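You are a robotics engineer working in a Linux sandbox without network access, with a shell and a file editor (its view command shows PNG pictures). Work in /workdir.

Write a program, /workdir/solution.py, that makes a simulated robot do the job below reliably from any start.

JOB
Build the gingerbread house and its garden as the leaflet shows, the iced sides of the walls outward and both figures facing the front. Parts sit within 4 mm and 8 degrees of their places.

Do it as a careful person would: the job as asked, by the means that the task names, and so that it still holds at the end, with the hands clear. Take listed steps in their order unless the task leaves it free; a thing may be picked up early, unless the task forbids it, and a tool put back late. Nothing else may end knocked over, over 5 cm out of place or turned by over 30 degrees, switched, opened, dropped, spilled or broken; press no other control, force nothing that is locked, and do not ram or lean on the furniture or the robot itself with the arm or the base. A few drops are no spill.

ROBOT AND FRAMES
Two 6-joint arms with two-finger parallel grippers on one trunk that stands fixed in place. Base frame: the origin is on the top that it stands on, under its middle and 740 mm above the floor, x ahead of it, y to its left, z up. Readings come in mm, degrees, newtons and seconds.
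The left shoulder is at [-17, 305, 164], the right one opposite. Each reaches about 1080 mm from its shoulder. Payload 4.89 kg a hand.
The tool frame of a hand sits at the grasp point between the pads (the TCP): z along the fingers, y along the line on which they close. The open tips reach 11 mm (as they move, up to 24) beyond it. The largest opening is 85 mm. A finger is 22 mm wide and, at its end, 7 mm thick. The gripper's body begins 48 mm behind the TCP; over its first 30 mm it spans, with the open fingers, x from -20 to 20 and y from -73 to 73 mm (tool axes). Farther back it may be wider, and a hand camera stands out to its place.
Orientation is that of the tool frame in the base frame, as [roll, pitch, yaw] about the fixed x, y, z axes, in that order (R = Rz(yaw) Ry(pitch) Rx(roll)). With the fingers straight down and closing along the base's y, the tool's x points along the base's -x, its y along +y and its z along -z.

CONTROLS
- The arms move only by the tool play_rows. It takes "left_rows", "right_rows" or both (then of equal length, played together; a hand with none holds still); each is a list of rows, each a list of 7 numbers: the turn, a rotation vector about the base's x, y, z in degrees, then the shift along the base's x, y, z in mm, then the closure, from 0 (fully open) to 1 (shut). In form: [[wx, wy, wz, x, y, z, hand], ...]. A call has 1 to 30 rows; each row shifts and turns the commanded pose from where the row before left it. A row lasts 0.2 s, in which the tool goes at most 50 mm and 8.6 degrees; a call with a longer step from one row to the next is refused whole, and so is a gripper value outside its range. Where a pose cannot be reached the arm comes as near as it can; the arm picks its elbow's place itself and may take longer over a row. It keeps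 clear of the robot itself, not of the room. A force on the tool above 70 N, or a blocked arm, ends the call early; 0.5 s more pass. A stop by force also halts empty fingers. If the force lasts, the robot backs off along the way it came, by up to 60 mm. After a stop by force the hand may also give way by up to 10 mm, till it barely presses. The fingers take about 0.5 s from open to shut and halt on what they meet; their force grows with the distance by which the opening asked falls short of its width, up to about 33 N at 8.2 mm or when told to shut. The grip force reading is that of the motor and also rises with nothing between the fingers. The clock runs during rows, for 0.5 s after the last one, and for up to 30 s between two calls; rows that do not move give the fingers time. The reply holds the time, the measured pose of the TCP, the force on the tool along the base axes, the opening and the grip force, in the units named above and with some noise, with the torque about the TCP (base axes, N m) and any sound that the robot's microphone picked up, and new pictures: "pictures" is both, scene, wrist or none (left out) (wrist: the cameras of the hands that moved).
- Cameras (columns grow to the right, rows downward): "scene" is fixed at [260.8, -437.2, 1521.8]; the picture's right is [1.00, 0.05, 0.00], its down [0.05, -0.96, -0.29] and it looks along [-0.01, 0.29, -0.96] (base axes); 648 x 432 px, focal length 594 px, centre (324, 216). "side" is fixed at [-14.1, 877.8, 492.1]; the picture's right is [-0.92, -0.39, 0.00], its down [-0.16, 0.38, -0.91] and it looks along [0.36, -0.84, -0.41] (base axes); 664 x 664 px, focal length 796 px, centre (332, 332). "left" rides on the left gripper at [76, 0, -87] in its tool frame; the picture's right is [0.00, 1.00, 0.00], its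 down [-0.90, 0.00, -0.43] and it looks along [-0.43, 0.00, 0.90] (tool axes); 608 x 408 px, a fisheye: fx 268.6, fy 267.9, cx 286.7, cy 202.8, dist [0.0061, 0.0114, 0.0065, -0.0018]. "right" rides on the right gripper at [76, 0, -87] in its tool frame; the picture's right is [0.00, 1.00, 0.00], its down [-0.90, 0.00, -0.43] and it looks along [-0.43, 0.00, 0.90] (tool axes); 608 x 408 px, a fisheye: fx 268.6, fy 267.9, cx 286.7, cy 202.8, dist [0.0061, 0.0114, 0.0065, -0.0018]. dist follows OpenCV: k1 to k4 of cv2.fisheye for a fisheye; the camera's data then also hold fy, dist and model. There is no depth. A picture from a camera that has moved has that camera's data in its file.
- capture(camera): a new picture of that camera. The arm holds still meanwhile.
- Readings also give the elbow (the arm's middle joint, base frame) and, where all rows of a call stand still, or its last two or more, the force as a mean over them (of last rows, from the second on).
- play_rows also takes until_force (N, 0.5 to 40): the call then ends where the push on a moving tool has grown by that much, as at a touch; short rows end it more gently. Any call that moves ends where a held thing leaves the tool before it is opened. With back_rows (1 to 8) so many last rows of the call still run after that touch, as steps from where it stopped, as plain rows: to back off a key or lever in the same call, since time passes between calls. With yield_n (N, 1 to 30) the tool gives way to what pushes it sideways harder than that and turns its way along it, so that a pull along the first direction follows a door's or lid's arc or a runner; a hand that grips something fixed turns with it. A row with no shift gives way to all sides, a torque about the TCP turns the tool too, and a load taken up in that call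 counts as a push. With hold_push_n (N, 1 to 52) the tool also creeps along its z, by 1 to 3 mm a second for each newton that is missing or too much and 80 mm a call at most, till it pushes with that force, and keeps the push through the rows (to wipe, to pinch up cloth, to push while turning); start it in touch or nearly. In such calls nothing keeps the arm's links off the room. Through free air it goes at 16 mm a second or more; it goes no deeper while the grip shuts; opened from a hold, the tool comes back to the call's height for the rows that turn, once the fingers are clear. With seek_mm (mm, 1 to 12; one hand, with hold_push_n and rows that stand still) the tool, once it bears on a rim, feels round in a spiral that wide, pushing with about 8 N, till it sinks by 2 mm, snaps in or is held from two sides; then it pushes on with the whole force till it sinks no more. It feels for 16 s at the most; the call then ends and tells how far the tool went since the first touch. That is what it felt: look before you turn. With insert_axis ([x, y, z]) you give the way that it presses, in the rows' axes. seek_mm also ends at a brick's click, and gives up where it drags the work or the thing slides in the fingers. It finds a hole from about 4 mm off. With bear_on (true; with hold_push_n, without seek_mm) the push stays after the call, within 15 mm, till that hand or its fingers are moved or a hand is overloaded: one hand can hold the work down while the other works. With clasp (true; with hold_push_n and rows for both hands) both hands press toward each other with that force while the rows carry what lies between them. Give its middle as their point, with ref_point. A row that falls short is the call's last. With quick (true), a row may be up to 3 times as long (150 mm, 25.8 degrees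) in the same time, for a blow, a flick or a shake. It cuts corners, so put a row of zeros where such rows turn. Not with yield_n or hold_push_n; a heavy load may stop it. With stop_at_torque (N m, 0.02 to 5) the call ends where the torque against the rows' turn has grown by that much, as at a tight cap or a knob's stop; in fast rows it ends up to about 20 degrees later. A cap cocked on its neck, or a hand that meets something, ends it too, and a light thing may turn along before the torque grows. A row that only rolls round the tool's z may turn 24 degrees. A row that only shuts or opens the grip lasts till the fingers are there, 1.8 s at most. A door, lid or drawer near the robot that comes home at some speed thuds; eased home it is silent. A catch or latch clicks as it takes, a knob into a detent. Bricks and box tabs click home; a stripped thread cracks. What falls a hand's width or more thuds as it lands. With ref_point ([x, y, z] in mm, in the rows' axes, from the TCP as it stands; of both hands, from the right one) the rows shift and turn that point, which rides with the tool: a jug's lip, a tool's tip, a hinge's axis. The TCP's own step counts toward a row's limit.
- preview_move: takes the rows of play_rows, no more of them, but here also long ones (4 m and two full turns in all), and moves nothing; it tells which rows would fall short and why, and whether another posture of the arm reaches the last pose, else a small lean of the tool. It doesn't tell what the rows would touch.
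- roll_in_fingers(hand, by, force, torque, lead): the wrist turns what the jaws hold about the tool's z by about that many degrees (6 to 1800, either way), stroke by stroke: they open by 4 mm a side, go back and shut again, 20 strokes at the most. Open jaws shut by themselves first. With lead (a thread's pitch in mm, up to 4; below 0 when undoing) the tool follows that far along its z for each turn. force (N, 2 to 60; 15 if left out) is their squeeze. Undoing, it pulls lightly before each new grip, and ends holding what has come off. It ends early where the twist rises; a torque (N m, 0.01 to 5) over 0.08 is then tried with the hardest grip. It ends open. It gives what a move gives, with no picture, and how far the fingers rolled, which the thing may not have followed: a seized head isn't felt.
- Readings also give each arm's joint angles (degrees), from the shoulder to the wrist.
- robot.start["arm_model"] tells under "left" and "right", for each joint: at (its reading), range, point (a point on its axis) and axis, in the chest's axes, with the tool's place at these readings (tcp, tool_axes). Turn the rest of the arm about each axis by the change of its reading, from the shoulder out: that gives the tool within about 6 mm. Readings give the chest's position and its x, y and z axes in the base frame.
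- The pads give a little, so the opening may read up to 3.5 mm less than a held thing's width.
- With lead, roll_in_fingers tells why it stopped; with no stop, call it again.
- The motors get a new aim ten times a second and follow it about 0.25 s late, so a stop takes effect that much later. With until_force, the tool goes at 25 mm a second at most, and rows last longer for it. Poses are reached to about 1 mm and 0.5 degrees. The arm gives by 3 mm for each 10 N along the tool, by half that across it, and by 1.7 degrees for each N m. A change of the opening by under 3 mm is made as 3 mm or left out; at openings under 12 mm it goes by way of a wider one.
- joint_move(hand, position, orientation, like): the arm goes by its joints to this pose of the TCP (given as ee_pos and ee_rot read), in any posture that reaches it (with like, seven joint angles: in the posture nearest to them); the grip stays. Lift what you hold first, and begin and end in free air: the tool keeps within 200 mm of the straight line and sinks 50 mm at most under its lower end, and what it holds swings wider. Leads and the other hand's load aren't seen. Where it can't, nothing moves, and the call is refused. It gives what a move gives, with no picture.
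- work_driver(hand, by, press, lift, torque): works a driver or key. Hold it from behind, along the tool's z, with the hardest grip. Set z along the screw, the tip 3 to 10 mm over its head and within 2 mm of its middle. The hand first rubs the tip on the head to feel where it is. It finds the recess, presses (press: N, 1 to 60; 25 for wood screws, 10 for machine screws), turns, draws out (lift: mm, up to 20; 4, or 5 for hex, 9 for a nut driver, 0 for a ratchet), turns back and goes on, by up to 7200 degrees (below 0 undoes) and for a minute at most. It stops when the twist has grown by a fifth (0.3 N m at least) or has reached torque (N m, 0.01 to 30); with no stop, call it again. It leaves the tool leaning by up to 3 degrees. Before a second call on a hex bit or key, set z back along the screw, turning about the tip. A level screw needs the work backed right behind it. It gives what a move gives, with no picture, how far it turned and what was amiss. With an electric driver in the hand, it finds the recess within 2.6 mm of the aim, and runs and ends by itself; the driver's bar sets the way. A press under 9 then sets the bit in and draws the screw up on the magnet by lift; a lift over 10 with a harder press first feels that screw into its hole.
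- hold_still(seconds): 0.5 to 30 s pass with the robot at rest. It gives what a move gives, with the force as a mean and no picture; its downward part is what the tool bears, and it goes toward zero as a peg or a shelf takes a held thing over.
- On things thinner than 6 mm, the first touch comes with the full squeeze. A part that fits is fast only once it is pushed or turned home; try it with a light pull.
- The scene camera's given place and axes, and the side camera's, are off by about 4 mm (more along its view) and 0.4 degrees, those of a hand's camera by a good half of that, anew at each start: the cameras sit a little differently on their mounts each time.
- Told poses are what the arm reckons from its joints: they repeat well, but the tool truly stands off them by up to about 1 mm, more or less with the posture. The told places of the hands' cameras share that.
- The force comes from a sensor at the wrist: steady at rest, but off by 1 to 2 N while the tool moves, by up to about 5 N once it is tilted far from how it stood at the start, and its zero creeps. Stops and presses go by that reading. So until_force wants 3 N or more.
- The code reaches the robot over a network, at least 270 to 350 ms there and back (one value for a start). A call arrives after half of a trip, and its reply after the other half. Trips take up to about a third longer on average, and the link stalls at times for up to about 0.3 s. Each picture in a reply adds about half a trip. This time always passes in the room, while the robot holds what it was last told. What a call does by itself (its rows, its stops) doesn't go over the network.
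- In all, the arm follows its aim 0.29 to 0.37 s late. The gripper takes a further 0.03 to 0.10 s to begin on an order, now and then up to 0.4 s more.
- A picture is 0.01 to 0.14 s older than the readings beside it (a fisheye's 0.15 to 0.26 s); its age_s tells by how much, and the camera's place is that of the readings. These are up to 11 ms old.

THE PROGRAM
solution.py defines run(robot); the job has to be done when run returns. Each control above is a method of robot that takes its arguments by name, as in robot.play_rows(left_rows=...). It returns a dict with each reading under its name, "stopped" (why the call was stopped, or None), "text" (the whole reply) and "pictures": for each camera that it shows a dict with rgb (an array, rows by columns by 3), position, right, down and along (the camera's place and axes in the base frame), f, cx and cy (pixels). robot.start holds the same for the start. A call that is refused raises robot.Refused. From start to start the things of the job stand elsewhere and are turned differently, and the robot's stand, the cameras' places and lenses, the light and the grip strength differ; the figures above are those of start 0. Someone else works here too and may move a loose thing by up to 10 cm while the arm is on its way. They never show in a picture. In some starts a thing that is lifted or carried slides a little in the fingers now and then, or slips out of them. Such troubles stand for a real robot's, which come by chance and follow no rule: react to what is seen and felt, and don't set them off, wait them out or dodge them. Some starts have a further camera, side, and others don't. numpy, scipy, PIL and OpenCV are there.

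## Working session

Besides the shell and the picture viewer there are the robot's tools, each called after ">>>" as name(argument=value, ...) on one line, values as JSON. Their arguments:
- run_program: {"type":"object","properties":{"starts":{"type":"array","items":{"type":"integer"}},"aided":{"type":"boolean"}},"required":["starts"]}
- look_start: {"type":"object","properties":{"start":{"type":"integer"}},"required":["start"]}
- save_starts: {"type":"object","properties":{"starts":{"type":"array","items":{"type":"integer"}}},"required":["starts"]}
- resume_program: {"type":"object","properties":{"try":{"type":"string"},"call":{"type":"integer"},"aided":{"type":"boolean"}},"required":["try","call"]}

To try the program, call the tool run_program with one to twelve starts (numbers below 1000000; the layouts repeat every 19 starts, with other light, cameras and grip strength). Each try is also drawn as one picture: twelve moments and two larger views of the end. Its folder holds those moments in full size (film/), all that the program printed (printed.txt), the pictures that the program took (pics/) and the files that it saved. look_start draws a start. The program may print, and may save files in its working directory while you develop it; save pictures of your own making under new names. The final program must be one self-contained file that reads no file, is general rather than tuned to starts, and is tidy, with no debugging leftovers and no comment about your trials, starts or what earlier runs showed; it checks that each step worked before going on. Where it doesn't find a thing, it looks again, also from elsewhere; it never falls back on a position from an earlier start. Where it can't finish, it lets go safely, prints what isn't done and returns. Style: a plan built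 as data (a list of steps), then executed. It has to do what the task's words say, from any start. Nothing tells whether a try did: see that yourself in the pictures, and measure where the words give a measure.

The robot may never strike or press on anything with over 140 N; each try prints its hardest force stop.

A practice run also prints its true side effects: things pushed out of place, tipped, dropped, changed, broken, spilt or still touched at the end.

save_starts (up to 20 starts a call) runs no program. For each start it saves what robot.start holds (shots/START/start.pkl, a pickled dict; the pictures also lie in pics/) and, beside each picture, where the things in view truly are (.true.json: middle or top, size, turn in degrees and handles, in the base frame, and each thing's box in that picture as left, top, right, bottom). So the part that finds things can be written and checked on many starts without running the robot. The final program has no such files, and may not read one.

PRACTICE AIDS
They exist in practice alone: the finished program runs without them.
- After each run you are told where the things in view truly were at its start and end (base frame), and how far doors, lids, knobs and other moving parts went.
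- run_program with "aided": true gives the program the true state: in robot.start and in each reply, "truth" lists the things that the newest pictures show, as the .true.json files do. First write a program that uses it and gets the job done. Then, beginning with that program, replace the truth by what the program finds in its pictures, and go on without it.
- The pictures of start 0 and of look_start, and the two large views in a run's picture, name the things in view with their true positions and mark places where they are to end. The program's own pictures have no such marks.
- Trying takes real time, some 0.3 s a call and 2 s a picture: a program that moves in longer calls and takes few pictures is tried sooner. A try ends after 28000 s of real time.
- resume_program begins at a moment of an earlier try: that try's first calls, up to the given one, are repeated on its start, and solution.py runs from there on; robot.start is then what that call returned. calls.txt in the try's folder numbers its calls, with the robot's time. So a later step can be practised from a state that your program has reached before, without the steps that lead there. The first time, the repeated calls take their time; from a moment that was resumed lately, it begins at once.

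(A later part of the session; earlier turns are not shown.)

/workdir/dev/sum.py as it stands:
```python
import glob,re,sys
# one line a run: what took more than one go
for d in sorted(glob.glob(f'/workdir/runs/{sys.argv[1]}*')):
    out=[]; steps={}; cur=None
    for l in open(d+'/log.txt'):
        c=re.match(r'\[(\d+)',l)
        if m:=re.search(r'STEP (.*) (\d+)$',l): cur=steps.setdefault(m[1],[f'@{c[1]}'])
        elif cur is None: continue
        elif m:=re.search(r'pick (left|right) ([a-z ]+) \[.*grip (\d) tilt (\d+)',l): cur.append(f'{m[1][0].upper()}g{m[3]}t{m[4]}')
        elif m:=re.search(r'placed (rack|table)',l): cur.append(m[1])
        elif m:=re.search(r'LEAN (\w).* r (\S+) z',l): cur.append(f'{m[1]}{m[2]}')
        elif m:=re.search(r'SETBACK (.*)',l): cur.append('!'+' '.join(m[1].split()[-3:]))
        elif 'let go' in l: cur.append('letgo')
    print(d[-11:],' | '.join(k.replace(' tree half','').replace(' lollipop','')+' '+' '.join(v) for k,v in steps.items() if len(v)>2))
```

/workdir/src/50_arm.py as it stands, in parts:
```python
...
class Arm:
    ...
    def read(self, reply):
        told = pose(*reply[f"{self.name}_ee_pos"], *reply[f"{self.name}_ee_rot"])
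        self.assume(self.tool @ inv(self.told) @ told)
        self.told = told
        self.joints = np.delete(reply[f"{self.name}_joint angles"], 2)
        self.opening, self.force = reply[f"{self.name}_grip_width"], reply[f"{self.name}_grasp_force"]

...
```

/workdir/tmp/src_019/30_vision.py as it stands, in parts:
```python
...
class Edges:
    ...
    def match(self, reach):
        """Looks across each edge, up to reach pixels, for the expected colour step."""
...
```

```bash
cd /workdir; cat src/20_kit.py src/25_plan.py
```

```text
# ----------------------------------------------------------------------------
# The kit. A flat part's frame lies at the middle of its foot, z up, its iced side toward -y
# ----------------------------------------------------------------------------

THICKNESS = 7.0
TRAY_TOP = 8.0
BOARD_TOP = 12.0
RAIL_TOP = 22.0
SOCKET_TOP = 26.0
BALL_RADIUS = 10.5
BALL_HEIGHT = 47.5
STEM_RADIUS = 2.3
STICK_RADIUS = 5.1
GUMDROP_RADIUS = 8.3
ROOF_PITCH = 40.0
FRONT = (-4.1, -3.4)


def spins(count):
    return np.array([pose(yaw=yaw) for yaw in np.arange(count) * 360 / count])


def box(x0, x1, z0, z1):
    return [(x0, z0), (x1, z0), (x1, z1), (x0, z1)]


def both_sides(*outlines):
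    return [*outlines, *map(mirrored, outlines)]


def inset(outline, by):
    points = np.array(outline, float)
    points = points[ConvexHull(points).vertices]
    normals = unit(np.roll(points, -1, 0) - points)[:, ::-1] * [1, -1]
    before = np.roll(normals, 1, 0)
    return points - by * (normals + before) / (1 + (normals * before).sum(1))[:, None]


def biscuit(outlines, coat=None, piping=(), clarity=1.0):
    """A flat part: its convex pieces, a coat of icing on both sides, and what is piped on its front."""
    solids = [slab(outline, (-THICKNESS / 2, THICKNESS / 2), BISCUIT) for outline in outlines]
    if coat:
        solids += [slab(inset(outline, 0.6), (-3.7, 3.7), coat, hard=False) for outline in outlines]
    for level, (outline, colour) in enumerate(piping):
        solids.append(slab(outline, (FRONT[0] - 0.02 * level, FRONT[1]), colour, hard=False))
    return Shape(solids, spins(2 if coat else 1), clarity)


def gable_shape():
    door = [arc(0, 35.6, radius, 0, 180) + [(-radius, 14), (radius, 14)] for radius in (14.5, 11.6)]
    piping = [(door[0], ICING), (door[1], RED), (arc(0, 72, 10.5, 0, 330, 12), ICING)]
    piping += [(outline, ICING) for outline in both_sides(box(22.9, 41.6, 25.4, 45.2))]
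    piping += [(outline, BISCUIT) for outline in both_sides(box(25.9, 38.6, 28.4, 42.2))]
    pieces = [symmetric([(50, 0), (50, 62), (0, 104)]),
              *both_sides([(49, 42), (59, 47.8), (62.3, 51.7), (49, 62.9)],
                          [(59, 47.8), (66.5, 55.7), (62.4, 59.1), (55.8, 51.3)])]
    return biscuit(pieces, piping=piping)


def wall_shape():
    piping = [(outline, ICING) for outline in both_sides(box(8.3, 31.7, 20.3, 45.7))]
    piping += [(outline, YELLOW) for outline in both_sides(box(11.3, 28.7, 23.3, 42.7))]
    return biscuit([box(-44, 44, 0, 56)], piping=piping)


def forked_shape():
    return biscuit([symmetric([(28, 0), (28, 12), (14.6, 32.6)]),
                    *both_sides([(4.1, 29.6), (21.4, 29.6), (10.6, 50), (4.1, 50)],
                                [(4.1, 48), (15.4, 48), (8.8, 60), (6, 60), (4.1, 57)])], GREEN)


def pointed_shape():
    return biscuit([symmetric([(15.4, 48), (0, 76)]), box(-9, 9, 33.4, 51),
                    *both_sides([(6, 0), (28, 0), (28, 12), (14.6, 32.6), (4.1, 32.6), (4.1, 3)],
                                [(4.1, 29.6), (21.4, 29.6), (10.6, 50), (4.1, 50)])], GREEN)


def fence_shape():
    pickets = [box(x - 4.7, x + 4.7, 0, 29.6) + [(x, 35.5)] for x in np.arange(-2, 3) * 15.6]
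    return biscuit([box(-35.9, 35.9, 0, 11.2), box(-35.9, 35.9, 20.2, 25.5), *pickets], ICING, clarity=0.7)


def snowman_shape():
    snow = [box(-15.8, 15.8, 0, 10.3), arc(0, 23.2, 15.7, 0, 340, 18), arc(0, 45, 11.3, 0, 340, 18)]
    hat = [box(-9.9, 9.9, 54, 57), box(-6.4, 6.4, 54.5, 65)]
    piping = [(inset(outline, 0.5), ICING) for outline in snow] + [(inset(outline, 0.7), BLACK) for outline in hat]
    return biscuit(snow + hat, piping=piping + [(box(-10, 10, 33.7, 38.2), RED)])


def man_shape():
    face = [*both_sides(arc(3.6, 57, 1.6, 0, 300, 6)), arc(0, 53.2, 7, 200, 340, 5)]
    piping = [(outline, ICING) for outline in face + both_sides(box(15.1, 18.7, 33.5, 44.1))]
    return biscuit([symmetric([(15.8, 0), (15.8, 12.4), (8.7, 26.2)]), box(-8.7, 8.7, 24, 48),
                    symmetric(arc(15.9, 38.9, 5.9, -90, 90)), arc(0, 54.1, 10.3, 0, 340, 18)], piping=piping)


def roof_shape():
    solids = [block((-62, 62), (-37.5, 37.5), (0, THICKNESS), BISCUIT),
              lathe([(GUMDROP_RADIUS, THICKNESS), (GUMDROP_RADIUS, 17.5), (6.8, 20.6), (4.4, 23)], RED)]
    strips = [box(-59.4, 59.4, s * 32.2, s * 35) for s in (-1, 1)]
    strips += [box(s * 56.6, s * 59.4, -33, 33) for s in (-1, 1)]
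    for slope, offset in itertools.product((-1, 1), np.arange(-3, 4) * 25.0):
        ends = max(-57.5, offset - 33), min(57.5, offset + 33)
        strips.append([(x + d, slope * (x - d - offset)) for x in ends for d in (-0.9, 0.9)])
    solids += [layer(strip, (THICKNESS - 0.1, THICKNESS + 1), ICING, hard=False) for strip in strips]
    return Shape(solids, spins(2))


def stick_shape():
    return Shape([lathe([(STICK_RADIUS, -59.7), (STICK_RADIUS, 59.7)], ICING, pose(pitch=90))], spins(2), clarity=0.65)


def lollipop_shape(colour):
    """Its frame lies at the middle of the ball, with the stem along -z."""
    return Shape([lathe(arc(0, 0, BALL_RADIUS + 0.1, -80, 80, 9), colour),
                  lathe([(STEM_RADIUS, -BALL_HEIGHT), (STEM_RADIUS, -9)], ICING, sides=12)], spins(72))


def rail(at, span, clear, foot, top, colour):
    """A rail along x, `clear` away from the axis on its +y side, with a lead-in at its top."""
    profile = [(0, foot), (0, top - 2), (2, top), (5.2, top), (7, foot)]
    return Solid(apply(at, [(x, clear + y, z) for y, z in profile for x in span]), colour)


def groove(at, span, clear, foot, top, colour):
    return [rail(at, span, clear, foot, top, colour),
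            rail(at @ pose(yaw=180), [-x for x in span], clear, foot, top, colour)]


def board_shape():
    """Its frame lies under its middle, with x to the right and the front toward -y."""
    icing = BOARD_TOP, RAIL_TOP, ICING

    def stops(at, half):
        return groove(at @ pose(yaw=90), (-3.4, 3.4), half + 0.7, *icing)

    corners = [arc(x * 129, y * 94, 12, a, a + 90, 5) for x, y, a in ((1, 1, 0), (-1, 1, 90), (-1, -1, 180), (1, -1, 270))]
    solids = [block((-145, 145), (-110, 110), (0, 8.6), RED), layer(sum(corners, []), (8, BOARD_TOP + 0.3), SNOW)]
    for at in (pose(0, -12.5), pose(0, 84.5, yaw=180)):
        solids += [rail(at, (-34, 34), 3.8, *icing), rail(at @ pose(yaw=180), (-50, 50), 3.8, *icing), *stops(at, 50)]
    for at, half in ((pose(-34, -58), 16), (pose(40, -58), 16), (pose(-96, -90), 36), (pose(96, -90), 36)):
        solids += groove(at, (-half, half), 3.8, *icing) + stops(at, half)
    for side in (-1, 1):
        tree = pose(side * 108, 52, yaw=90)
        solids += groove(pose(side * 46.5, 36, yaw=90), (-32, 32), 3.8, *icing) + stops(tree, 28)
        solids += groove(tree, (10.2, 26), 3.8, *icing) + groove(tree, (-26, -10.2), 3.8, *icing)
        solids.append(lathe([(10, BOARD_TOP), (7.1, SOCKET_TOP)], ICING, pose(side * 108, -34)))
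    return Shape(solids)


# Middle and half length of the right tray's racks; the left tray is its mirror image.
RACKS = {"gable": (-42, 92, 40), "wall": (-64, 46, 35), "forked": (20, 46, 27.7), "pointed": (70, 92, 27.7),
         "figure": (82, 46, 17.5), "fence": (66, -58, 31.6)}


def tray_shape(side):
    solids = [block((-113.4 * side, 109.6 * side), (-107.5, 107.5), (0, TRAY_TOP), TEAL),
              lathe([(10, TRAY_TOP), (6.6, 21)], TEAL, pose(side * 73.4, -5.5))]
    for x, y, half in RACKS.values():
        solids += groove(pose(side * x, y), (-half, half), 3.9, TRAY_TOP, 18.2, TEAL)
    for x in (-77, 3) if side > 0 else ():
        solids += groove(pose(x, 2), (-4, 4), 5.5, TRAY_TOP, 14, TEAL)
    return Shape(solids)


def leaflet_shape():
    """The leaflet on its stand. Its frame lies at the middle of its lower edge."""
    card = Solid([(x, y + back, z) for x in (-211.5, 211.5) for y, z in ((0, 0), (149, 263.5)) for back in (0, 3)], PAPER)
    ribs = [Solid([(x + d, y, z) for d in (-1, 1) for y, z in ((5, 0), (120, 205), (175, 0))], PAPER) for x in (-150, 150)]
    return Shape([card, block((-210.5, 210.5), (3, 192), (0, 2), PAPER), *ribs])


# ----------------------------------------------------------------------------
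# The kinds of parts, and the plan that the leaflet shows
# ----------------------------------------------------------------------------

PAD_WIDTH = 22.0


def finger_reach(opening):
    """How far the fingertips stand beyond the tool's origin."""
    return math.sqrt(57.2 ** 2 - (opening / 2 - 6.5) ** 2) - 33.2


@dataclass(frozen=True, eq=False)
class Grip:
    """A way to hold a part."""
    width: float  # between the pads
    opening: float  # on the way there and back
    squeezes: tuple  # by how much less the opening is asked, try after try: enough to hold, too little to dent
    depth: float  # how far behind their tips the pads meet the part
    slide: tuple  # how far the part may be off in the fingers, in the tool's axes
    holds: np.ndarray  # tool poses in the part's frame
    costs: np.ndarray  # how much each of them is disliked
    ball: bool = False  # whether it is for a ball, which is taken from above, however its stem points

    def holds_for(self, world):
        """The holds and their costs for a part in this pose. The pads must not press on a lollipop's brittle stem."""
        if not self.ball:
            return self.holds, self.costs
        holds = inv(world) @ pose(*world[:3, 3]) @ self.holds
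        x, y, z = ((np.outer(range(10, 40, 2), -UP) - holds[:, None, :3, 3]) @ holds[:, :3, :3]).T
        beside_pads = np.maximum([abs(x) - PAD_WIDTH / 2, self.width / 2 - 1 - abs(y), z - finger_reach(self.width)], 0)
        stem_room = norm(beside_pads.T).min(1) - STEM_RADIUS
        costs = self.costs + 3 * abs(holds[:, 2, 1]) + 2 * np.maximum(3 - stem_room, 0)
        return holds[stem_room > 1], costs[stem_room > 1]


def pinch(width, squeezes, depth, slide, spots, tilts, arounds=(0, 180), offset=0, cost=0.0, spun=(0,), ball=False, margin=9):
    """The pads meet the part at one of the spots, `offset` from their middle toward their lower edge.

    A spot is a frame with y along the closing line and z toward an untilted hand. Earlier spots are preferred.
    The hand is tilted about the closing line, turned around the spot's z, and spun about the part's z."""
    holds = np.array([[pose(yaw=spin) @ spot @ pose(pitch=tilt, yaw=around) @ pose(-offset, yaw=flip) @ FINGERS_DOWN
                       for spin, around, tilt, flip in itertools.product(spun, arounds, tilts, (0, 180))] for spot in spots])
    costs = cost + np.repeat(0.3 * np.arange(len(spots)), holds.shape[1])
    return Grip(width, width + margin, squeezes, depth, slide, backed(holds.reshape(-1, 4, 4), finger_reach(width) - depth), costs, ball)


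def stepwise(first, step=0.6):
    return tuple(first + step * k for k in range(8))


def by_faces(*spots):
    """A grip for a flat part that stands, at one of these (x, z) spots."""
    return pinch(THICKNESS, (0.5, 0.55, 0.6, 0.65, 0.7, 0.8, 1.4, 2), 9, (5, 0.5, 5, 0.8, 5, 0.8),
                 [pose(x, 0, z) for x, z in spots], range(-60, 61, 12), arounds=[0])


def by_edges(width, *spots):
    """A grip for a plate that lies on either face: the corners of the pads stop just short of the ground."""
    faces = [spot @ pose(pitch=face) @ pose(z=THICKNESS / 2 - 1) for spot in spots for face in (0, 180)]
    return pinch(width, stepwise(2), 3, (3, 1.5, 3, 3, 12, 3), faces, (12, 24, 36, 48, 60), offset=8, cost=4)


def across(x, z, slope=0):
    """A spot in the middle plane of a flat part, for fingers that close along its x, or at a slope to it."""
    return pose(x, 0, z, pitch=-slope) @ pose(pitch=90, yaw=90)


@dataclass(frozen=True, eq=False)
class Kind:
    name: str
    shape: Shape
    grips: list
    rests: list  # the poses in which it can rest on bare ground
    stands: list  # the poses in which it can stand in a rack
    play: tuple  # how far it may be off where it rests


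def flat_kind(name, shape, *grips, on_end=()):
    rests = [shape.resting(pose(roll=roll)) for roll in (90, -90, 0)]
    stands = [pose(), *(shape.resting(pose(pitch=side * pitch) @ pose(*-shape.middle * UP)) for pitch in on_end for side in (-1, 1))]
    return Kind(name, shape, grips, rests, stands, (3, 2, 2, 1.5, 1.5, 3))


def roof_kind():
    shape, gumdrop, around = roof_shape(), [pose(z=14.5)], range(0, 360, 15)
    width, slide = 2 * GUMDROP_RADIUS, (2, 2, 2, 4, 4, 5)
    grips = [pinch(width, stepwise(2.7), 5, slide, gumdrop, [0], around[:12]),
             pinch(width, stepwise(2.7), 3.5, slide, gumdrop, (12, 24), around, offset=5, cost=1.5),
             pinch(width, stepwise(2.7), 3.5, slide, gumdrop, (36, 48), around, offset=7.5, cost=2.5),
             by_edges(75, *(pose(x, 0, THICKNESS / 2) for x in (0, -30, 30)))]
    rests = [pose(), shape.resting(pose(roll=155)), shape.resting(pose(pitch=165))]
    stands = [shape.resting(pose(pitch=90, yaw=90) @ pose(z=-THICKNESS / 2))]
    return Kind("roof panel", shape, grips, rests, stands, (4, 4, 2, 1.5, 1.5, 4))


def stick_kind():
    shape, spots = stick_shape(), [pose(x) for x in (0, 15, -15, 35, -35)]
    grips = [pinch(2 * STICK_RADIUS, stepwise(1.1, 0.3), 3, (4, 0.7, 2, 1, 5, 1), spots, [0], [0]),
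             pinch(2 * STICK_RADIUS, stepwise(1.1, 0.3), 2.5, (4, 0.7, 2, 1, 8, 1), spots, (10, 25, 40), offset=8.5, cost=2)]
    return Kind("candy stick", shape, grips, [shape.resting(pose())], [], (4, 4, 2, 0, 2, 4))


def lollipop_kind(name, colour):
    """The ball is taken well between the pads or, where it lies in a tight spot, between their very corners."""
    def by_ball(depth, rolls, tilts, arounds=range(0, 360, 15), **options):
        spots = [pose(roll=roll) for roll in rolls]
        return pinch(2 * BALL_RADIUS, stepwise(1.5, 0.5), depth, (2, 1, 2, 8, 8, 8), spots, tilts, arounds, ball=True, **options)

    shape, tight = lollipop_shape(colour), dict(tilts=range(-48, 49, 12), arounds=[0], spun=range(0, 360, 10), margin=7)
    grips = [by_ball(7.5, [0], range(0, 61, 10)),
             by_ball(5, [0], range(20, 61, 10), offset=6, cost=1),
             by_ball(4, (0, 9, -9), offset=6.5, cost=2, **tight),
             by_ball(3, (0, 10, -10, 20, -20), offset=7.5, cost=5, **tight)]
    return Kind(name, shape, grips, [shape.resting(pose(roll=roll)) for roll in (80, 0)], [], (4, 4, 4, 7, 7, 0))


TREE_TIERS = by_edges(42.8, across(0, 30.5)), by_edges(30.8, across(0, 49))
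GABLE = flat_kind("gable", gable_shape(), by_faces((0, 87), (0, 93), (30, 66), (-30, 66)),
                  by_edges(76, across(30, 35, 70), across(-30, 35, -70)), on_end=[106.5])
WALL = flat_kind("wall", wall_shape(), by_faces((0, 45), (0, 49), (30, 45), (-30, 45)),
                 by_edges(56, *(across(x, 28, 90) for x in (0, 28, -28))), on_end=[90])
FORKED = flat_kind("forked tree half", forked_shape(), by_faces((0, 47), (0, 51)), *TREE_TIERS)
POINTED = flat_kind("pointed tree half", pointed_shape(), by_faces((0, 71), (0, 72), (0, 58)), *TREE_TIERS)
MAN = flat_kind("gingerbread man", man_shape(), by_faces((0, 54), (0, 59), (-5, 59), (5, 59)),
                by_edges(43.4, across(0, 38.8)), by_edges(20.2, across(0, 54)))
SNOWMAN = flat_kind("snowman", snowman_shape(), by_faces((0, 54), (0, 60), (-5, 60), (5, 60)),
                    by_edges(22.6, across(0, 45)), by_edges(31.4, across(0, 24)))
FENCE = flat_kind("fence", fence_shape(), by_faces((0, 26), (0, 30), (24, 27), (-24, 27)), by_edges(72, across(0, 25)),
                  pinch(72, stepwise(2), 8, (3, 1, 4, 2, 5, 2), [pose(z=24, yaw=90)], range(0, 49, 12), cost=2))
ROOF = roof_kind()
STICK = stick_kind()
ORANGE_LOLLIPOP = lollipop_kind("orange lollipop", ORANGE)
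PURPLE_LOLLIPOP = lollipop_kind("purple lollipop", PURPLE)


@dataclass(frozen=True, eq=False)
class Step:
    name: str
    kind: Kind
    place: np.ndarray  # the part's pose on the board
    way: tuple  # the poses that it passes on its way there; it is let go in the last
    socket: bool = False  # whether the place is a socket, in which a lollipop has room to lean


def slotted(name, kind, x, y, yaw=0, drop=RAIL_TOP - BOARD_TOP):
    """A step in which the part goes straight down, the last `drop` mm of it between other things."""
    place = pose(x, y, BOARD_TOP, yaw=yaw)
    return Step(name, kind, place, (raised(place, drop + 6), raised(place, -0.5)))


def socketed(kind, x, y):
    """A step in which a lollipop's stem goes down into its socket."""
    place = pose(x, y, BOARD_TOP + BALL_HEIGHT)
    return Step(kind.name, kind, place, (raised(place, SOCKET_TOP - BOARD_TOP + 6), raised(place, -0.5)), socket=True)


def leaning(place, x, y):
    """The pose of a lollipop that sits in the socket of this place, with its ball so far off."""
    return aligned(shifted(place, [x, y, 0]), [x, y, BALL_HEIGHT - (SOCKET_TOP - BOARD_TOP) / 2])


def walling(name, side):
    """A step in which a wall comes down askew between the gables, is turned square, and goes into its rails.

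    It is turned high up, where a slight push doesn't tip a gable over."""
    place = pose(46.5 * side, 36, BOARD_TOP, yaw=90 * side)
    askew = place @ pose(y=18, yaw=25)
    return Step(name, WALL, place, (raised(askew, 103), raised(askew, 42), *(raised(place, z) for z in (42, 15, -0.5))))


def roofing(name, yaw):
    """A step in which a panel is laid on the gables a little too far up, and then drawn down to their hooks."""
    notch = pose(0, 36, BOARD_TOP, yaw=yaw) @ pose(58.4, 0, 55, pitch=ROOF_PITCH)
    place = notch @ pose(-37.5, yaw=90)
    return Step(name, ROOF, place, tuple(place @ pose(0, y, z) for y, z in ((2.5, 13), (2.5, 2.5), (1, 0.5))))


RIDGE = pose(0, 36, 122, yaw=90)
PLAN = [
    slotted("back gable", GABLE, 0, 84.5, yaw=180),
    slotted("front gable", GABLE, 0, -12.5),
    walling("left wall", -1),
    walling("right wall", 1),
    roofing("left roof panel", 180),
    roofing("right roof panel", 0),
    Step("candy stick", STICK, RIDGE, (raised(RIDGE, 12), raised(RIDGE, 3.5))),
    slotted("left forked tree half", FORKED, -108, 52, yaw=-90),
    slotted("right forked tree half", FORKED, 108, 52, yaw=90),
    slotted("left pointed tree half", POINTED, -108, 52, drop=60),
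    slotted("right pointed tree half", POINTED, 108, 52, drop=60),
    slotted("gingerbread man", MAN, -34, -58),
    slotted("snowman", SNOWMAN, 40, -58),
    socketed(ORANGE_LOLLIPOP, -108, -34),
    socketed(PURPLE_LOLLIPOP, 108, -34),
    slotted("left fence", FENCE, -96, -90),
    slotted("right fence", FENCE, 96, -90),
]
```

```bash
cd /workdir; cat dev/rec.py; cat dev/drop.py; cat dev/show.sh; grep -l "slipped out" runs/*/log.txt | wc -l; grep -H "slipped out" runs/0{0,1}*/log.txt | cut -c1-150 | head -50
```

```text
import pickle, time, traceback
np.set_printoptions(suppress=True, linewidth=200)
LOGF = None
def show6(T):
    return np.r_[T[:3,3],Rotation.from_matrix(T[:3,:3]).as_euler('xyz',degrees=True)].round(1)
def LOG(*a):
    print(f'[{len(REC.log)-1} p{REC.npic} t{REC.now:.0f}]', *a, file=LOGF, flush=True)
class Recorder:
    def __init__(self, robot):
        self._r = robot; self.Refused = robot.Refused; self.start = robot.start; self.log = [('start', {}, self.strip(robot.start))]; self.wall = {}; self.now = 0; self.npic = 0; self.states = []
    def strip(self, r):
        r = dict(r)
        if 'pictures' in r: r['pictures'] = {c: {k: v for k, v in p.items() if k != 'rgb'} for c, p in r['pictures'].items()}
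        return r
    def __getattr__(self, name):
        def call(**kw):
            t = time.time(); r = getattr(self._r, name)(**kw); self.log.append((name, kw, self.strip(r)))
            w = self.wall.setdefault(name, [0, 0]); w[0] += 1; w[1] += time.time() - t
            self.now = r.get('time', self.now); self.npic += len(r.get('pictures', {}))
            h = 'left' if 'left_rows' in kw else 'right'
            if r.get('stopped'): LOG('   stopped:', r['stopped'], r.get(h + '_ft_force'))
            elif 'until_force' in kw: LOG('   felt', r.get(h + '_ft_force'))
            for line in r.get('text', '').splitlines():
                if 'sound' in line.lower() or 'heard' in line.lower(): LOG('   ', line[:200])
            return r
        return call
def snapshot(self):
    return dict(call=len(REC.log) - 1, bodies=[(b.name, b.world.copy(), b.parent.name.replace('seat', 'hand') if b.parent else None) for b in self.bodies],
                mounts={a.name: a.mount.local for a in self.arms}, tools={a.name: a.tool for a in self.arms})
def _wrap(cls, name, after=None, before=None):
    f = getattr(cls, name, None)
    if f is None: return
    def g(self, *a, **k):
        t = time.process_time(); b = before(self, *a, **k) if before else None
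        r = f(self, *a, **k)
        if after: after(self, r, b, time.process_time() - t, *a, **k)
        return r
    setattr(cls, name, g)
def _m0(self, views, play, *a, **k): return {b: b.local for b in play}
def _m1(self, r, b, cpu, views, play, *a, **k):
    LOG('   fit', len(views), '; '.join(f'{x.name} {r[x].share:.2f}/{r[x].expected:.0f} {twist_of(inv(b[x]) @ x.local).round(1) if x in b else ""}' for x in r if r[x].expected > 8), f'cpu {cpu:.1f}')
    REC.states.append(snapshot(self))
_wrap(Scene, 'measure', _m1, _m0)
def _s1(self, r, b, cpu, *a, **k):
    LOG('survey lost', [x.name for x in r], f'cpu {cpu:.0f}'); REC.states.append(snapshot(self))
    for x in self.bodies:
        if not x.parent: LOG('      ', x.name, show6(x.world))
_wrap(Scene, 'survey', _s1)
_wrap(Scene, 'calibrate', lambda self, r, b, cpu, *a: LOG('mounts', [twist_of(inv(CAMERA_MOUNT) @ x.mount.local).round(2) for x in self.arms], 'board', show6(self.board.world)))
_wrap(Builder, 'carry_out', None, lambda self, step, *a: LOG('STEP', step.name, self.tries[step]))
_wrap(Builder, 'grasp', None, lambda self, arm, part, grip, hold: LOG('  pick', arm.name, part.name, show6(part.world), 'grip', part.kind.grips.index(grip), 'tilt %.0f' % tilt_of(part.world @ hold), 'tool in part', show6(hold)))
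def _d1(self, r, part, cpu, arm, step):
    off = min((twist_of(inv(step.place @ t) @ part.local) for t in part.shape.symmetries), key=lambda w: norm(w[3:]))
    LOG('  placed', step.name, 'off by', off.round(1))
_wrap(Builder, 'set_down', _d1, lambda self, arm, step: arm.load)
_wrap(Arm, 'open_to', lambda self, r, b, cpu, opening: self.force > 0.5 and LOG('   grip', round(opening, 2), '->', self.opening, self.force))
def _c1(self, r, b, cpu, arm, views, doubt):
    LOG('   held', 'doubt' if doubt else '', twist_of(inv(b) @ arm.seat.local).round(1), 'w', arm.opening, arm.force, 'on board', show6(inv(self.board.world) @ arm.load.world), f'cpu {cpu:.1f}')
_wrap(Builder, 'check_load', _c1, lambda self, arm, *a: arm.seat.local)
def _cs(self, r, b, cpu, arm, views):
    LOG('   held', 'doubt', '[stem]', r, len(views), 'turned %.1f' % math.degrees(math.acos(min(1, b[:3, 2] @ arm.load.world[:3, 2]))), 'w', arm.opening, arm.force, 'on board', show6(inv(self.board.world) @ arm.load.world), f'cpu {cpu:.1f}')
_wrap(Builder, 'check_stem', _cs, lambda self, arm, *a: arm.load.world)
_wrap(Builder, 'check_lean', lambda self, r, b, cpu, part, step, views: (LOG('  LEAN', part.name, 'r %.1f z %.1f' % (norm((part.local - step.place)[:2, 3]), 0), f'{r.share:.2f}/{r.expected:.0f}', len(views)), REC.states.append(snapshot(self))))
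_fs = find_stem
def find_stem(*a):
    r = _fs(*a); LOG('    lead %.1f' % r[1]); return r
_wrap(Scene, 'inspect', lambda self, r, b, cpu, part: LOG('  inspected', part.name, show6(b), '->', show6(part.world), f'cpu {cpu:.0f}'), lambda self, part: part.world)
_wrap(Planner, 'choose', lambda self, r, b, cpu, *a, **k: LOG('  chose', r[0].name, show6(self.board.world @ r[0].place), 'cost %.1f' % r[1].cost, f'cpu {cpu:.0f}'))
_wrap(Builder, 'check_stance', lambda self, r, b, cpu, part, views: LOG('  STANCE', twist_of(inv(b) @ part.local).round(1)), lambda self, part, views: part.local)
_wrap(Builder, 'set_upright', lambda self, r, part, cpu, arm, step: LOG('  UPRIGHT', twist_of(inv(step.place) @ part.local).round(1)), lambda self, arm, step: arm.load)
_wrap(Builder, 'let_go', None, lambda self, arm: LOG('  let go'))
_init = Setback.__init__
def _si(self, *a): _init(self, *a); LOG('SETBACK', *a)
Setback.__init__ = _si
_run = run
def run(robot):
    global REC, LOGF
    LOGF = open('log.txt', 'w'); REC = Recorder(robot); t = time.time()
    try:
        _run(REC)
    except Exception:
        print(traceback.format_exc()[-700:]); LOG(traceback.format_exc())
    finally:
        pickle.dump(REC.log, open('rec.pkl', 'wb')); pickle.dump(REC.states, open('states.pkl', 'wb'))
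        LOG('wall %.0f cpu %.0f' % (time.time() - t, time.process_time()), {k: (v[0], round(v[1])) for k, v in REC.wall.items()})


_follow = Arm.follow; DROPS = {}
def _drop_follow(self, joints):
    if 'rng' not in DROPS:
        DROPS['rng'] = rng = np.random.default_rng(int(abs(np.sum(REC.start['pictures']['scene']['rgb'].astype(int)))))
        names = ['wall', 'pointed tree half', 'gingerbread man', 'fence', 'snowman', 'forked tree half', 'gable', 'candy stick', 'roof panel']
        DROPS['names'] = list(rng.choice(names, 3, replace=False, p=np.array([3, 3, 3, 3, 1, 1.5, 1.5, 1, 1]) / 18)); LOG('will drop', DROPS['names'])
        DROPS['skip'] = {n: int(rng.integers(2)) * (n not in ('gingerbread man', 'snowman', 'candy stick')) for n in DROPS['names']}; DROPS['seen'] = []
    if self.load and self.load.name in DROPS['names'] and self.load not in DROPS['seen'] and len(joints) > 10:
        DROPS['seen'].append(self.load); n = self.load.name; DROPS['skip'][n] -= 1
        if DROPS['skip'][n] < 0:
            DROPS['names'].remove(n); k = int(len(joints) * DROPS['rng'].uniform(0.05, 0.9)) + 2
            _follow(self, joints[:k]); LOG('DROP', n, show6(self.load.world)); self.open_to(self.opening + 5)
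    _follow(self, joints)
Arm.follow = _drop_follow
#!/bin/bash
cd /workdir
show () 
{ 
    grep -v "^\[[^]]*\]        [a-z]" runs/$1/log.txt | awk -F'[][ ]' -v a=$2 -v b=$3 '$2+0>=a && $2+0<=b' | sed -E 's/ p[0-9]+ t[0-9]+//; s/ +/ /g; s/\[ /[/g; s/ cpu [0-9.]+//; s/lollipop/lol/g' | cut -c1-${W:-170}
}
show "$@"
29
runs/007_start11/log.txt:[236 p96 t714] SETBACK the wall has slipped out of the fingers
runs/007_start11/log.txt:    raise Setback(f"the {self.load.name} has slipped out of the fingers")
runs/007_start11/log.txt:<run_path>.Setback: the wall has slipped out of the fingers
runs/007_start2/log.txt:[220 p85 t683] SETBACK the roof panel has slipped out of the fingers
runs/007_start2/log.txt:    raise Setback(f"the {self.load.name} has slipped out of the fingers")
runs/007_start2/log.txt:<run_path>.Setback: the roof panel has slipped out of the fingers
runs/012_start11/log.txt:[183 p65 t488] SETBACK the roof panel has slipped out of the fingers
runs/012_start11/log.txt:[210 p71 t562] SETBACK the roof panel has slipped out of the fingers
runs/012_start11/log.txt:[284 p94 t778] SETBACK the roof panel has slipped out of the fingers
runs/012_start11/log.txt:[585 p212 t1492] SETBACK the purple lollipop has slipped out of the fingers
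runs/013_start13/log.txt:[1080 p262 t2865] SETBACK the forked tree half has slipped out of the fingers
runs/013_start14/log.txt:[231 p76 t604] SETBACK the roof panel has slipped out of the fingers
runs/013_start4/log.txt:[350 p96 t914] SETBACK the roof panel has slipped out of the fingers
runs/013_start4/log.txt:[406 p116 t1078] SETBACK the roof panel has slipped out of the fingers
runs/013_start7/log.txt:[609 p217 t1708] SETBACK the orange lollipop has slipped out of the fingers
runs/013_start9/log.txt:[594 p231 t1536] SETBACK the purple lollipop has slipped out of the fingers
runs/014_start24/log.txt:[418 p162 t1094] SETBACK the orange lollipop has slipped out of the fingers
runs/014_start32/log.txt:[596 p219 t1624] SETBACK the purple lollipop has slipped out of the fingers
runs/014_start37/log.txt:[167 p64 t440] SETBACK the roof panel has slipped out of the fingers
runs/015_start30/log.txt:[117 p41 t360] SETBACK the orange lollipop has slipped out of the fingers
runs/016_start21/log.txt:[146 p50 t447] SETBACK the purple lollipop has slipped out of the fingers
runs/016_start30/log.txt:[139 p50 t438] SETBACK the orange lollipop has slipped out of the fingers
runs/019_start39/log.txt:[385 p154 t986] SETBACK the snowman has slipped out of the fingers
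runs/019_start45/log.txt:[74 p22 t218] SETBACK the gable has slipped out of the fingers
runs/019_start45/log.txt:[202 p72 t560] SETBACK the roof panel has slipped out of the fingers
runs/019_start48/log.txt:[239 p93 t659] SETBACK the candy stick has slipped out of the fingers
```

```bash
cd /workdir; cat src/35_search.py; cat src/10_solid.py | sed -n 60,135p
```

```text
# ----------------------------------------------------------------------------
# Search: a thing is sought where the pictures show its colours and the known things don't explain them
# ----------------------------------------------------------------------------

WORK_AREA = np.array([[40.0, -620.0], [680.0, 720.0]])


def tones(rgb):
    """Brightness and two measures of hue, scaled so that like colours lie within about 1 of each other."""
    return np.log(np.asarray(rgb, np.float32) + 30) @ np.float32([[0.9, 6, 3], [0.9, -6, 3], [0.9, 0, -6]])


def commonest(samples):
    samples = samples[::len(samples) // 300 + 1]
    return samples[np.exp(-norm(samples[:, None] - samples) ** 2 * 3).sum(1).argmax()]


class Evidence:
    """How the colours of a picture differ from those of the known bodies, its colour cast aside."""

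    def __init__(self, view, bodies):
        height, width = view.rgb.shape[:2]
        pixels = np.stack(np.meshgrid(np.arange(0.5, width, 2), np.arange(0.5, height, 2)), -1)
        drawn, depth, hidden = view.draw(bodies, pixels)
        ground = view.camera[:2, 3] + view.rays(pixels)[..., :2] * depth[..., None]
        usable = ~hidden & view.shows(pixels) & ((ground > WORK_AREA[0]) & (ground < WORK_AREA[1])).all(-1)
        expected, seen = tones(drawn), tones(view.colours(pixels))
        areas = [(drawn == colour).all(-1) & usable for colour in (WOOD, TEAL, SNOW)]
        casts = [(area, commonest((seen - expected)[area])) for area in areas if np.count_nonzero(area) > 200]
        lit = expected + (np.mean([cast for _, cast in casts], axis=0) if casts else 0)
        for area, cast in casts:
            lit[area] = expected[area] + cast
        self.expected, lit, depth = (cv2.resize(image, (width, height), interpolation=cv2.INTER_NEAREST)
                                     for image in (expected, lit, depth))
        self.view, self.depth = view, np.minimum(depth + 8, view.robot_depth)
        seen = tones(cv2.GaussianBlur(view.rgb, (0, 0), 0.6))
        changes = np.array([seen - np.roll(lit, shift, (0, 1)) for shift in ((0, 0), (2, 0), (-2, 0), (0, 2), (0, -2))])
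        self.change = unit(changes[0]) * norm(changes).min(0)[..., None]

    def at(self, points, colour):
        """How much the picture speaks for a new thing of this colour at the points, and whether it shows them."""
        pixels = self.view.project(points)
        shown = self.view.shows(pixels) & (norm(points - self.view.camera[:3, 3]) < look_up(self.depth, pixels))
        change, wanted = look_up(self.change, pixels), tones(colour) - look_up(self.expected, pixels)
        size = np.clip(2 * (norm(change) - 0.3) / (norm(wanted) + 0.2), 0, 1)
        cosine = np.maximum((unit(change) * unit(wanted)).sum(-1), 0)
        return (size * (1.25 * cosine ** 4 - 0.25) - 0.3) * shown, shown


def family_of(body, bodies):
    return [body, *(other for other in bodies if body in other.chain()[1:])]


def skin(family, count=130):
    """Points, colours and signs: on the upper side of these bodies, and round them, where the colour should end."""
    random = np.random.default_rng(0)
    T, shape = family[0].world, family[0].shape

    def seen_through(targets, rays):
        origins = targets - 400 * rays
        casts = [body.shape.cast(apply(inv(body.world), origins), rays @ body.world[:3, :3]) for body in family]
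        depths, _, colours = map(np.array, zip(*casts))
        first, index = depths.argmin(0), np.arange(len(rays))
        return depths[first, index] - 400, colours[first, index]

    inner = random.uniform(shape.low - 2, shape.high + 2, (2 * count, 3))
    rim = random.normal(random.choice(shape.balls[:, :3], 4 * count), 1 + shape.radius / 40)
    targets = apply(T, random.permutation(np.concatenate([inner, rim])))
    rays = unit(random.normal([0, 0, -1], [0.3, 0.3, 0], targets.shape))
    depths, colours = seen_through(targets, rays)
    hit = np.flatnonzero(depths < np.inf)[:count]
    points, colours = targets[hit] + depths[hit, None] * rays[hit], colours[hit]

    around = apply(T, random.choice(shape.balls[:, :3], 20 * count))
    around += (6 + shape.radius / 20) * unit(random.normal(0, [1, 1, 0], around.shape))
    for ray in unit([(0.3, 0, -1), (-0.3, 0, -1), (0, 0.3, -1), (0, -0.3, -1)]):
        around = around[np.isinf(seen_through(around, np.tile(ray, (len(around), 1)))[0])]
    around = around[:2 * count // 3]
    colours = np.concatenate([colours, colours[norm(around[:, None] - points).argmin(1)]])
    return np.concatenate([points, around]), colours, np.repeat([1, -1], [len(points), len(around)])


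def candidates(evidence, body, bodies, rests, yaws, area):
    """Yields poses of the body, the likeliest first: a resting pose, turned, and shifted to a point of the area."""
    pitch = float(np.clip(body.shape.radius / 18, 2.5, 9))
    margin = int(2 * body.shape.radius / pitch) + 6
    xs, ys = (np.arange(-margin, int((high - low) / pitch) + 1 + margin) * pitch + low for low, high in area.T)
    grid = np.stack([*np.meshgrid(xs, ys, indexing="ij"), np.zeros((len(xs), len(ys)))], -1)

    @functools.cache
    def plan_view(level, colour):
        values, shown = np.sum([e.at(grid + level * pitch * UP, colour) for e in evidence], axis=0)
        return (values / (shown + 0.3)).astype(np.float32)

    found = []
    for rest in rests:
        body.put(rest)
        points, colours, signs = skin(family_of(body, bodies))
        for yaw in np.arange(*yaws, 6 if body.shape.radius > 60 else 12):
            cells = np.round(apply(pose(yaw=yaw), points) / pitch).astype(int)
            score = sum(sign * plan_view(k, tuple(colour))[margin + i:i - margin, margin + j:j - margin]
                        for (i, j, k), colour, sign in zip(cells, colours, signs)) / len(cells)
            for _ in range(6):
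                i, j = np.unravel_index(score.argmax(), score.shape)
                found.append((score[i, j], pose(xs[margin + i], ys[margin + j], yaw=yaw) @ rest))
                score[max(i - 10, 0):i + 11, max(j - 10, 0):j + 11] = -9
    given = []
    for _, T in sorted(found, key=lambda item: -item[0]):
        nearby = [other for other in given if body.shape.alike(T, other, 40, 179)]
        if len(nearby) < (6 if len(given) < 6 else 3) and not any(body.shape.alike(T, other, 12, 25) for other in nearby):
            given.append(T)
            yield T


def search(views, bodies, body, rests, play, yaws=(0, 360), area=WORK_AREA):
    """Puts the body where it fits the pictures best, if it fits well anywhere. Returns whether it does."""
    family = family_of(body, bodies)
    known = [other for other in bodies if other not in family]
    evidence = [Evidence(view, known) for view in views]
    before = body.local, body.parent

    def tried(T):
        body.put(T)
        match = fit(views, known + family, family, {body: play}, (9, 6, 4, 2.5, 1.5))[body]
        points, colours, signs = skin(family)
        values, shown = np.sum([e.at(points[signs > 0], colours[signs > 0]) for e in evidence], axis=(0, 2))
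        doubles = sum(other.shape is body.shape and body.shape.alike(body.world, other.world, 12, 25) for other in known)
        return match.share + 0.7 * values / (shown + 10) - doubles, body.local

    poses = candidates(evidence, body, bodies, rests, yaws, area)
    for count in (6, 18) if body.kind else (6,):
        results = sorted(map(tried, list(itertools.islice(poses, count))), key=lambda result: -result[0])
        score, T = max([*results[:1], *(tried(T) for _, T in results[:2])], key=lambda result: result[0])
        if score > 0.6:
            break
    body.local, body.parent = (T, None) if score > 0.6 else before
    return score > 0.6


        return raised(turn, -min(apply(turn, s.points)[:, 2].min() for s in self.solids if s.hard))

    def alike(self, A, B, distance, angle):
        """Whether the shape lies much the same in both poses."""
        traces = np.einsum("sij,ij->s", (A @ self.symmetries)[:, :3, :3], B[:3, :3])
        return (norm(apply(A, self.middle) - apply(B, self.middle)) < distance
                and traces.max() > 1 + 2 * math.cos(math.radians(angle)))

    def squashed(self, axis, share):
        """The shape as it is between the fingers, and in their shade."""
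        squash = np.eye(3) - share * np.outer(axis, axis)
        solids = [Solid(self.middle + (s.points - self.middle) @ squash, s.colour, s.hard) for s in self.solids]
        return Shape(solids, self.symmetries, 0.8 * self.clarity)

    def cast(self, origin, rays):
        """Depth, face normal and colour where each ray first meets the shape."""
        depth = np.full(len(rays), np.inf)
        normal, colour = np.zeros((len(rays), 3)), np.zeros((len(rays), 3))
        origin = np.broadcast_to(origin, rays.shape)
        slope = 1 / np.where(np.abs(rays) < 1e-9, 1e-9, rays)

        def crossing(index, low, high):
            a, b = (low - origin[index]) * slope[index], (high - origin[index]) * slope[index]
            near, far = np.minimum(a, b).T, np.maximum(a, b).T
            leave = np.minimum(np.minimum(far[0], far[1]), far[2])
            return index[(np.maximum(np.maximum(near[0], near[1]), near[2]) <= leave) & (leave > 0)]

        inside = crossing(np.arange(len(rays)), self.low, self.high)
        for solid in self.solids if len(inside) else ():
            index = crossing(inside, solid.low, solid.high)
            if not len(index):
                continue
            rate = rays[index] @ solid.planes[:, :3].T
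            rate[np.abs(rate) < 1e-9] = 1e-9
            t = -(origin[index] @ solid.planes[:, :3].T + solid.planes[:, 3]) / rate
            entries = np.where(rate < 0, t, -np.inf)
            enter = entries.max(1)
            hit = (enter < np.where(rate > 0, t, np.inf).min(1)) & (enter > 0) & (enter < depth[index])
            depth[index[hit]] = enter[hit]
            normal[index[hit]] = solid.planes[entries.argmax(1)[hit], :3]
            colour[index[hit]] = solid.colour
        return depth, normal, colour


def block(xs, ys, zs, colour):
    return Solid(list(itertools.product(xs, ys, zs)), colour)


def slab(outline, ys, colour, hard=True):
    """An outline in x and z, drawn out along y."""
    return Solid([(x, y, z) for x, z in outline for y in ys], colour, hard)


def layer(outline, zs, colour, hard=True):
    """An outline in x and y, drawn out along z."""
    return Solid([(x, y, z) for x, y in outline for z in zs], colour, hard)


def lathe(profile, colour, at=np.eye(4), sides=16):
    """A profile of (radius, z) pairs, turned about z."""
    turn = np.arange(sides) * 2 * np.pi / sides
    return Solid(apply(at, [(r * np.cos(a), r * np.sin(a), z) for r, z in profile for a in turn]), colour)


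def arc(x, y, radius, first, last, count=7):
    return [(x + radius * np.cos(a), y + radius * np.sin(a)) for a in np.radians(np.linspace(first, last, count))]


def mirrored(outline):
    return [(-x, z) for x, z in outline]


def symmetric(outline):
    return list(outline) + mirrored(outline)
```

```bash
cd /workdir; export OMP_NUM_THREADS=1; cat > dev/slips.py <<'EOF'
import sys,glob,re,pickle,numpy as np
for d in sorted(sum([glob.glob(f'/workdir/runs/{r}_start*') for r in sys.argv[1:]],[])):
    try: L=open(d+'/log.txt').read().splitlines(); rec=pickle.load(open(d+'/rec.pkl','rb'))
    except Exception: continue
    for i,l in enumerate(L):
        m=re.match(r'\[(\d+) p\d+ t(\d+)\] SETBACK the (.*) has slipped',l)
        if not m or any('DROP' in x for x in L[max(i-4,0):i]): continue
        c=int(m[1]); name=m[3]
        pk=[x for x in L[:i] if '  pick ' in x][-1]; h=pk.split()[4]
        pc=int(re.match(r'\[(\d+)',pk)[1]); g=max(int(re.match(r'\[(\d+)',x)[1]) for x in L[:i] if '   grip ' in x)
        k=c
        while rec[k][0]!='play_rows': k-=1
        a,b=rec[k-1][2],rec[k][2]
        nxt=[x for x in L[i:i+400] if 'inspected '+name in x]
        print(d[-11:],name,h,'calls after grip',k-g,'dt %.1f'%(b['time']-rec[g][2]['time']),'grip at',np.round(rec[g][2][h+'_ee_pos']),'from',np.round(a[h+'_ee_pos']),'to',np.round(b[h+'_ee_pos']),(b['stopped'] or '')[:25],'| found',re.sub(' +',' ',nxt[0].split('->')[1].split('cpu')[0]) if nxt else '')
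EOF
python3 dev/slips.py 012 013 014 015 016 019 024
```

```text
012_start11 roof panel right calls after grip 28 dt 97.1 grip at [ 226. -192.   41.] from [   9. -167.  559.] to [251. -12. 256.] stopped in row 19 (right  | found 
012_start11 roof panel left calls after grip 2 dt 5.6 grip at [162. -40.  48.] from [162. -40.  83.] to [230.  31. 198.] stopped in row 9 (left ha | found Traceback (most recent call last):
  File "/workdir/dev/slips.py", line 15, in <module>
    print(d[-11:],name,h,'calls after grip',k-g,'dt %.1f'%(b['time']-rec[g][2]['time']),'grip at',np.round(rec[g][2][h+'_ee_pos']),'from',np.round(a[h+'_ee_pos']),'to',np.round(b[h+'_ee_pos']),(b['stopped'] or '')[:25],'| found',re.sub(' +',' ',nxt[0].split('->')[1].split('cpu')[0]) if nxt else '')
                                                                                                                                                   ~^^^^^^^^^^^^^
KeyError: 'left_ee_pos'
```

```bash
cd /workdir; export OMP_NUM_THREADS=1; python3 dev/slips.py 013 014 015 016 019 024 2>&1 | cut -c1-230
```

```text
013_start13 forked tree half left calls after grip 2 dt 5.6 grip at [348. 405.  69.] from [347. 405. 104.] to [362. 328. 110.] stopped in row 10 (left h | found  [358.6 398.7 18.4 -89. -15.7 -96.6] 
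013_start14 roof panel left calls after grip 3 dt 12.3 grip at [235. 387.  44.] from [234. 387.  79.] to [286. 104. 191.] stopped in row 19 (left h | found 
/013_start4 roof panel right calls after grip 2 dt 4.8 grip at [193. -89.  41.] from [192. -89.  76.] to [197. -82. 182.] stopped in row 5 (right h | found  [192.7 -88.3 8.5 -0.1 0.2 -90. ] 
/013_start4 roof panel left calls after grip 1 dt 2.0 grip at [245. 331.  44.] from [245. 331.  44.] to [244. 331.  78.] stopped in row 7 (left ha | found  [245.9 328.7 8.8 -0. 0.1 93.3] 
/013_start7 orange lollipop left calls after grip 24 dt 67.3 grip at [273. 208.  76.] from [265. 208. 141.] to [268. 209. 117.] stopped in row 9 (left ha | found  [155.3 239.7 9. -90. 1.5 46.8] 
/013_start9 purple lollipop right calls after grip 1 dt 2.0 grip at [ 163. -220.   38.] from [ 163. -220.   38.] to [ 164. -220.   73.] stopped in row 7 (right h | found  [ 115.8 -193.3 10.3 -89.7 0.6 -18.7] 
014_start24 orange lollipop left calls after grip 2 dt 6.3 grip at [327. 519.  29.] from [328. 518.  64.] to [348. 416.  83.] stopped in row 13 (left h | found  [326.2 357.6 19.4 78.1 0.7 111.9] 
014_start32 purple lollipop right calls after grip 2 dt 9.5 grip at [ 308. -309.   25.] from [ 309. -309.   60.] to [257. -19. 114.] stopped in row 27 (right  | found  [241.1 -2.3 23.5 78.4 -1.4 -42.9] 
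014_start37 roof panel right calls after grip 1 dt 2.4 grip at [ 243. -139.   42.] from [ 243. -139.   42.] to [ 243. -139.   77.] stopped in row 8 (right h | found  [ 241.8 -140.7 8.2 0.1 0.1 -92. ] 
015_start30 orange lollipop left calls after grip 1 dt 2.0 grip at [266. 158.  74.] from [266. 158.  74.] to [265. 159. 109.] stopped in row 7 (left ha | found  [ 266.6 157.8 59.4 -5. -0.1 -132. ] 
016_start21 purple lollipop right calls after grip 2 dt 9.3 grip at [217. -10.  74.] from [217. -10. 109.] to [219. -10. 116.] stopped in row 28 (right  | found  [ 225.1 -11. 59.9 -5.9 -5.1 -180. ] 
016_start30 orange lollipop left calls after grip 25 dt 73.0 grip at [264. 163.  74.] from [265. 160. 148.] to [265. 161. 116.] stopped in row 18 (left h | found  [267.3 158.3 59.5 -2.1 -5.5 168.1] 
Traceback (most recent call last):
  File "/workdir/dev/slips.py", line 15, in <module>
    print(d[-11:],name,h,'calls after grip',k-g,'dt %.1f'%(b['time']-rec[g][2]['time']),'grip at',np.round(rec[g][2][h+'_ee_pos']),'from',np.round(a[h+'_ee_pos']),'to',np.round(b[h+'_ee_pos']),(b['stopped'] or '')[:25],'| found',r
                                                                                                                                                   ~^^^^^^^^^^^^^
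KeyError: 'right_ee_pos'
```

```bash
cd /workdir; export OMP_NUM_THREADS=1; sed -i 's/a,b=rec\[k-1\]\[2\],rec\[k\]\[2\]/a=next(r[2] for r in rec[k-1::-1] if h+"_ee_pos" in r[2]); b=rec[k][2]/' dev/slips.py; python3 dev/slips.py 019 024 2>&1 | cut -c1-230; python3 dev/sum.py 024 | cut -c1-200 | head -70
```

```text
019_start39 snowman right calls after grip 10 dt 28.6 grip at [ 302. -219.   78.] from [190. 107.  97.] to [190. 108.  82.] stopped in row 8 (right h | found  [ 485.9 -253.4 3.2 -89.4 -0.2 -74.4] 
019_start45 gable right calls after grip 3 dt 9.0 grip at [ 410. -142.  110.] from [ 410. -142.  145.] to [358.   5. 204.] stopped in row 7 (right h | found  [ 390.9 -101.2 7.8 -0.4 -0.2 -88.6] 
019_start45 roof panel right calls after grip 3 dt 11.9 grip at [ 255. -142.   42.] from [ 254. -141.   77.] to [339. 155. 164.] stopped in row 18 (right  | found  [368.2 241.2 16.7 12.9 -0.1 175.8] 
019_start48 candy stick right calls after grip 3 dt 11.7 grip at [ 312. -153.   34.] from [ 312. -153.   68.] to [356. -76. 167.] stopped in row 16 (right  | found  [ 346.6 -102.8 24.3 0.1 10.2 156. ] 
024_start52 roof panel left calls after grip 3 dt 10.9 grip at [235. 388.  43.] from [235. 387.  78.] to [335. 345. 135.] stopped in row 7 (left ha | found  [250.1 343.8 10.5 0.2 -2. -87.8] 
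024_start52 forked tree half left calls after grip 25 dt 88.1 grip at [309. -10.  34.] from [307.  20. 123.] to [238.  71.  96.] stopped in row 12 (left h | found  [253.3 68.3 13. -15.8 -0.9 14.1] 
024_start53 purple lollipop left calls after grip 1 dt 2.3 grip at [275.  -3.  74.] from [275.  -3.  74.] to [274.  -3. 109.] stopped in row 8 (left ha | found  [267.6 -2.5 59.2 -7. -4.9 0.2] 
024_start58 roof panel left calls after grip 1 dt 1.8 grip at [194. -89.  42.] from [194. -89.  42.] to [193. -89.  75.] stopped in row 6 (left ha | found  [192.6 -89.3 8. 0.2 0.1 89.8] 
024_start58 roof panel left calls after grip 2 dt 4.6 grip at [193. -90.  42.] from [193. -89.  77.] to [213. -65. 137.] stopped in row 5 (left ha | found  [195.8 -89.1 8.1 -0.1 -0.1 -90.5] 
024_start50 front gable @61 Rg0t0 !of the fingers Lg0t0 rack !to its place !to its place !to its place !to its place !to its place !to its place !to its place !to its place !to its place !to its place
024_start51 back gable @32 Lg0t0 !of the fingers Rg0t0 | front gable @99 Lg0t0 rack Lg0t60 rack Lg0t30 rack Lg0t48 rack Lg0t30 rack Lg0t48 rack Lg0t30 rack Lg0t48 rack Lg0t30 rack Lg0t48 rack Lg0t54 r
024_start52 front gable @60 Lg0t0 !of the fingers Lg0t0 | right wall @154 Lg0t0 !as it did !in the fingers rack Lg0t0 | right roof panel @301 Lg1t24 !of the fingers Lg1t11 | right forked @424 Rg0t0 !o
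024_start53 candy stick @219 Rg0t0 !of the fingers Rg0t7 | gingerbread man @386 Lg0t12 !of the fingers Lg2t46 !the gingerbread man Lg2t57 !the gingerbread man Lg1t60 | orange @566 Lg1t50 o5.0 Lg0t10 o
024_start54 left wall @91 Lg0t0 !of the fingers Lg0t0 | right wall @161 Lg1t46 rack Lg0t42 rack Lg0t12 | snowman @473 Rg0t12 !of the fingers Rg0t12 | orange @536 Lg0t10 o4.9 Lg0t10 o4.5 Lg0t0 o2.5 Lg0
024_start55 candy stick @227 Lg0t0 !of the fingers Lg0t9 | right forked @314 Rg0t0 !of the fingers Lg0t0 rack Lg0t0 rack !to its place Rg2t17 table Rg2t48 | orange @583 Lg1t60 o3.6 | purple @618 Rg0t0
024_start56 left wall @86 Lg0t0 !of the fingers !to its place !to its place !to its place !to its place !to its place !to its place !to its place !to its place !to its place !to its place !to its plac
024_start57 back gable @32 Lg0t0 !where it was | left wall @101 Lg0t0 !seemed to be !to its place !to its place !to its place !to its place !to its place !to its place !to its place !to its place !can
024_start58 left roof panel @168 Lg0t0 !of the fingers Lg0t0 !of the fingers Lg0t0 | gingerbread man @442 Lg0t12 !of the fingers Lg2t9 !the gingerbread man Rg1t43 !the right arm rack Rg0t24 | orange @
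024_start59 front gable @63 Rg0t0 !of the fingers Lg0t1 | right roof panel @246 Lg1t24 !of the fingers !seemed to be Lg3t17 !where it was Lg3t11 !where it was Lg3t13 !where it was Lg3t14 !where it was
024_start60 left wall @85 Lg0t0 !of the fingers Lg0t12 | right wall @160 Lg1t25 rack Lg0t42 !arm fell short rack Lg0t42 rack Lg0t12 !seemed to be !seemed to be !to its place !to its place !seemed to b
024_start61 right wall @121 Lg0t0 !of the fingers Lg1t29 rack Lg0t30 rack Lg0t1 | left roof panel @252 Rg0t0 !of the fingers Lg1t12 | right roof panel @349 !to its place !to its place !to its place !t
```

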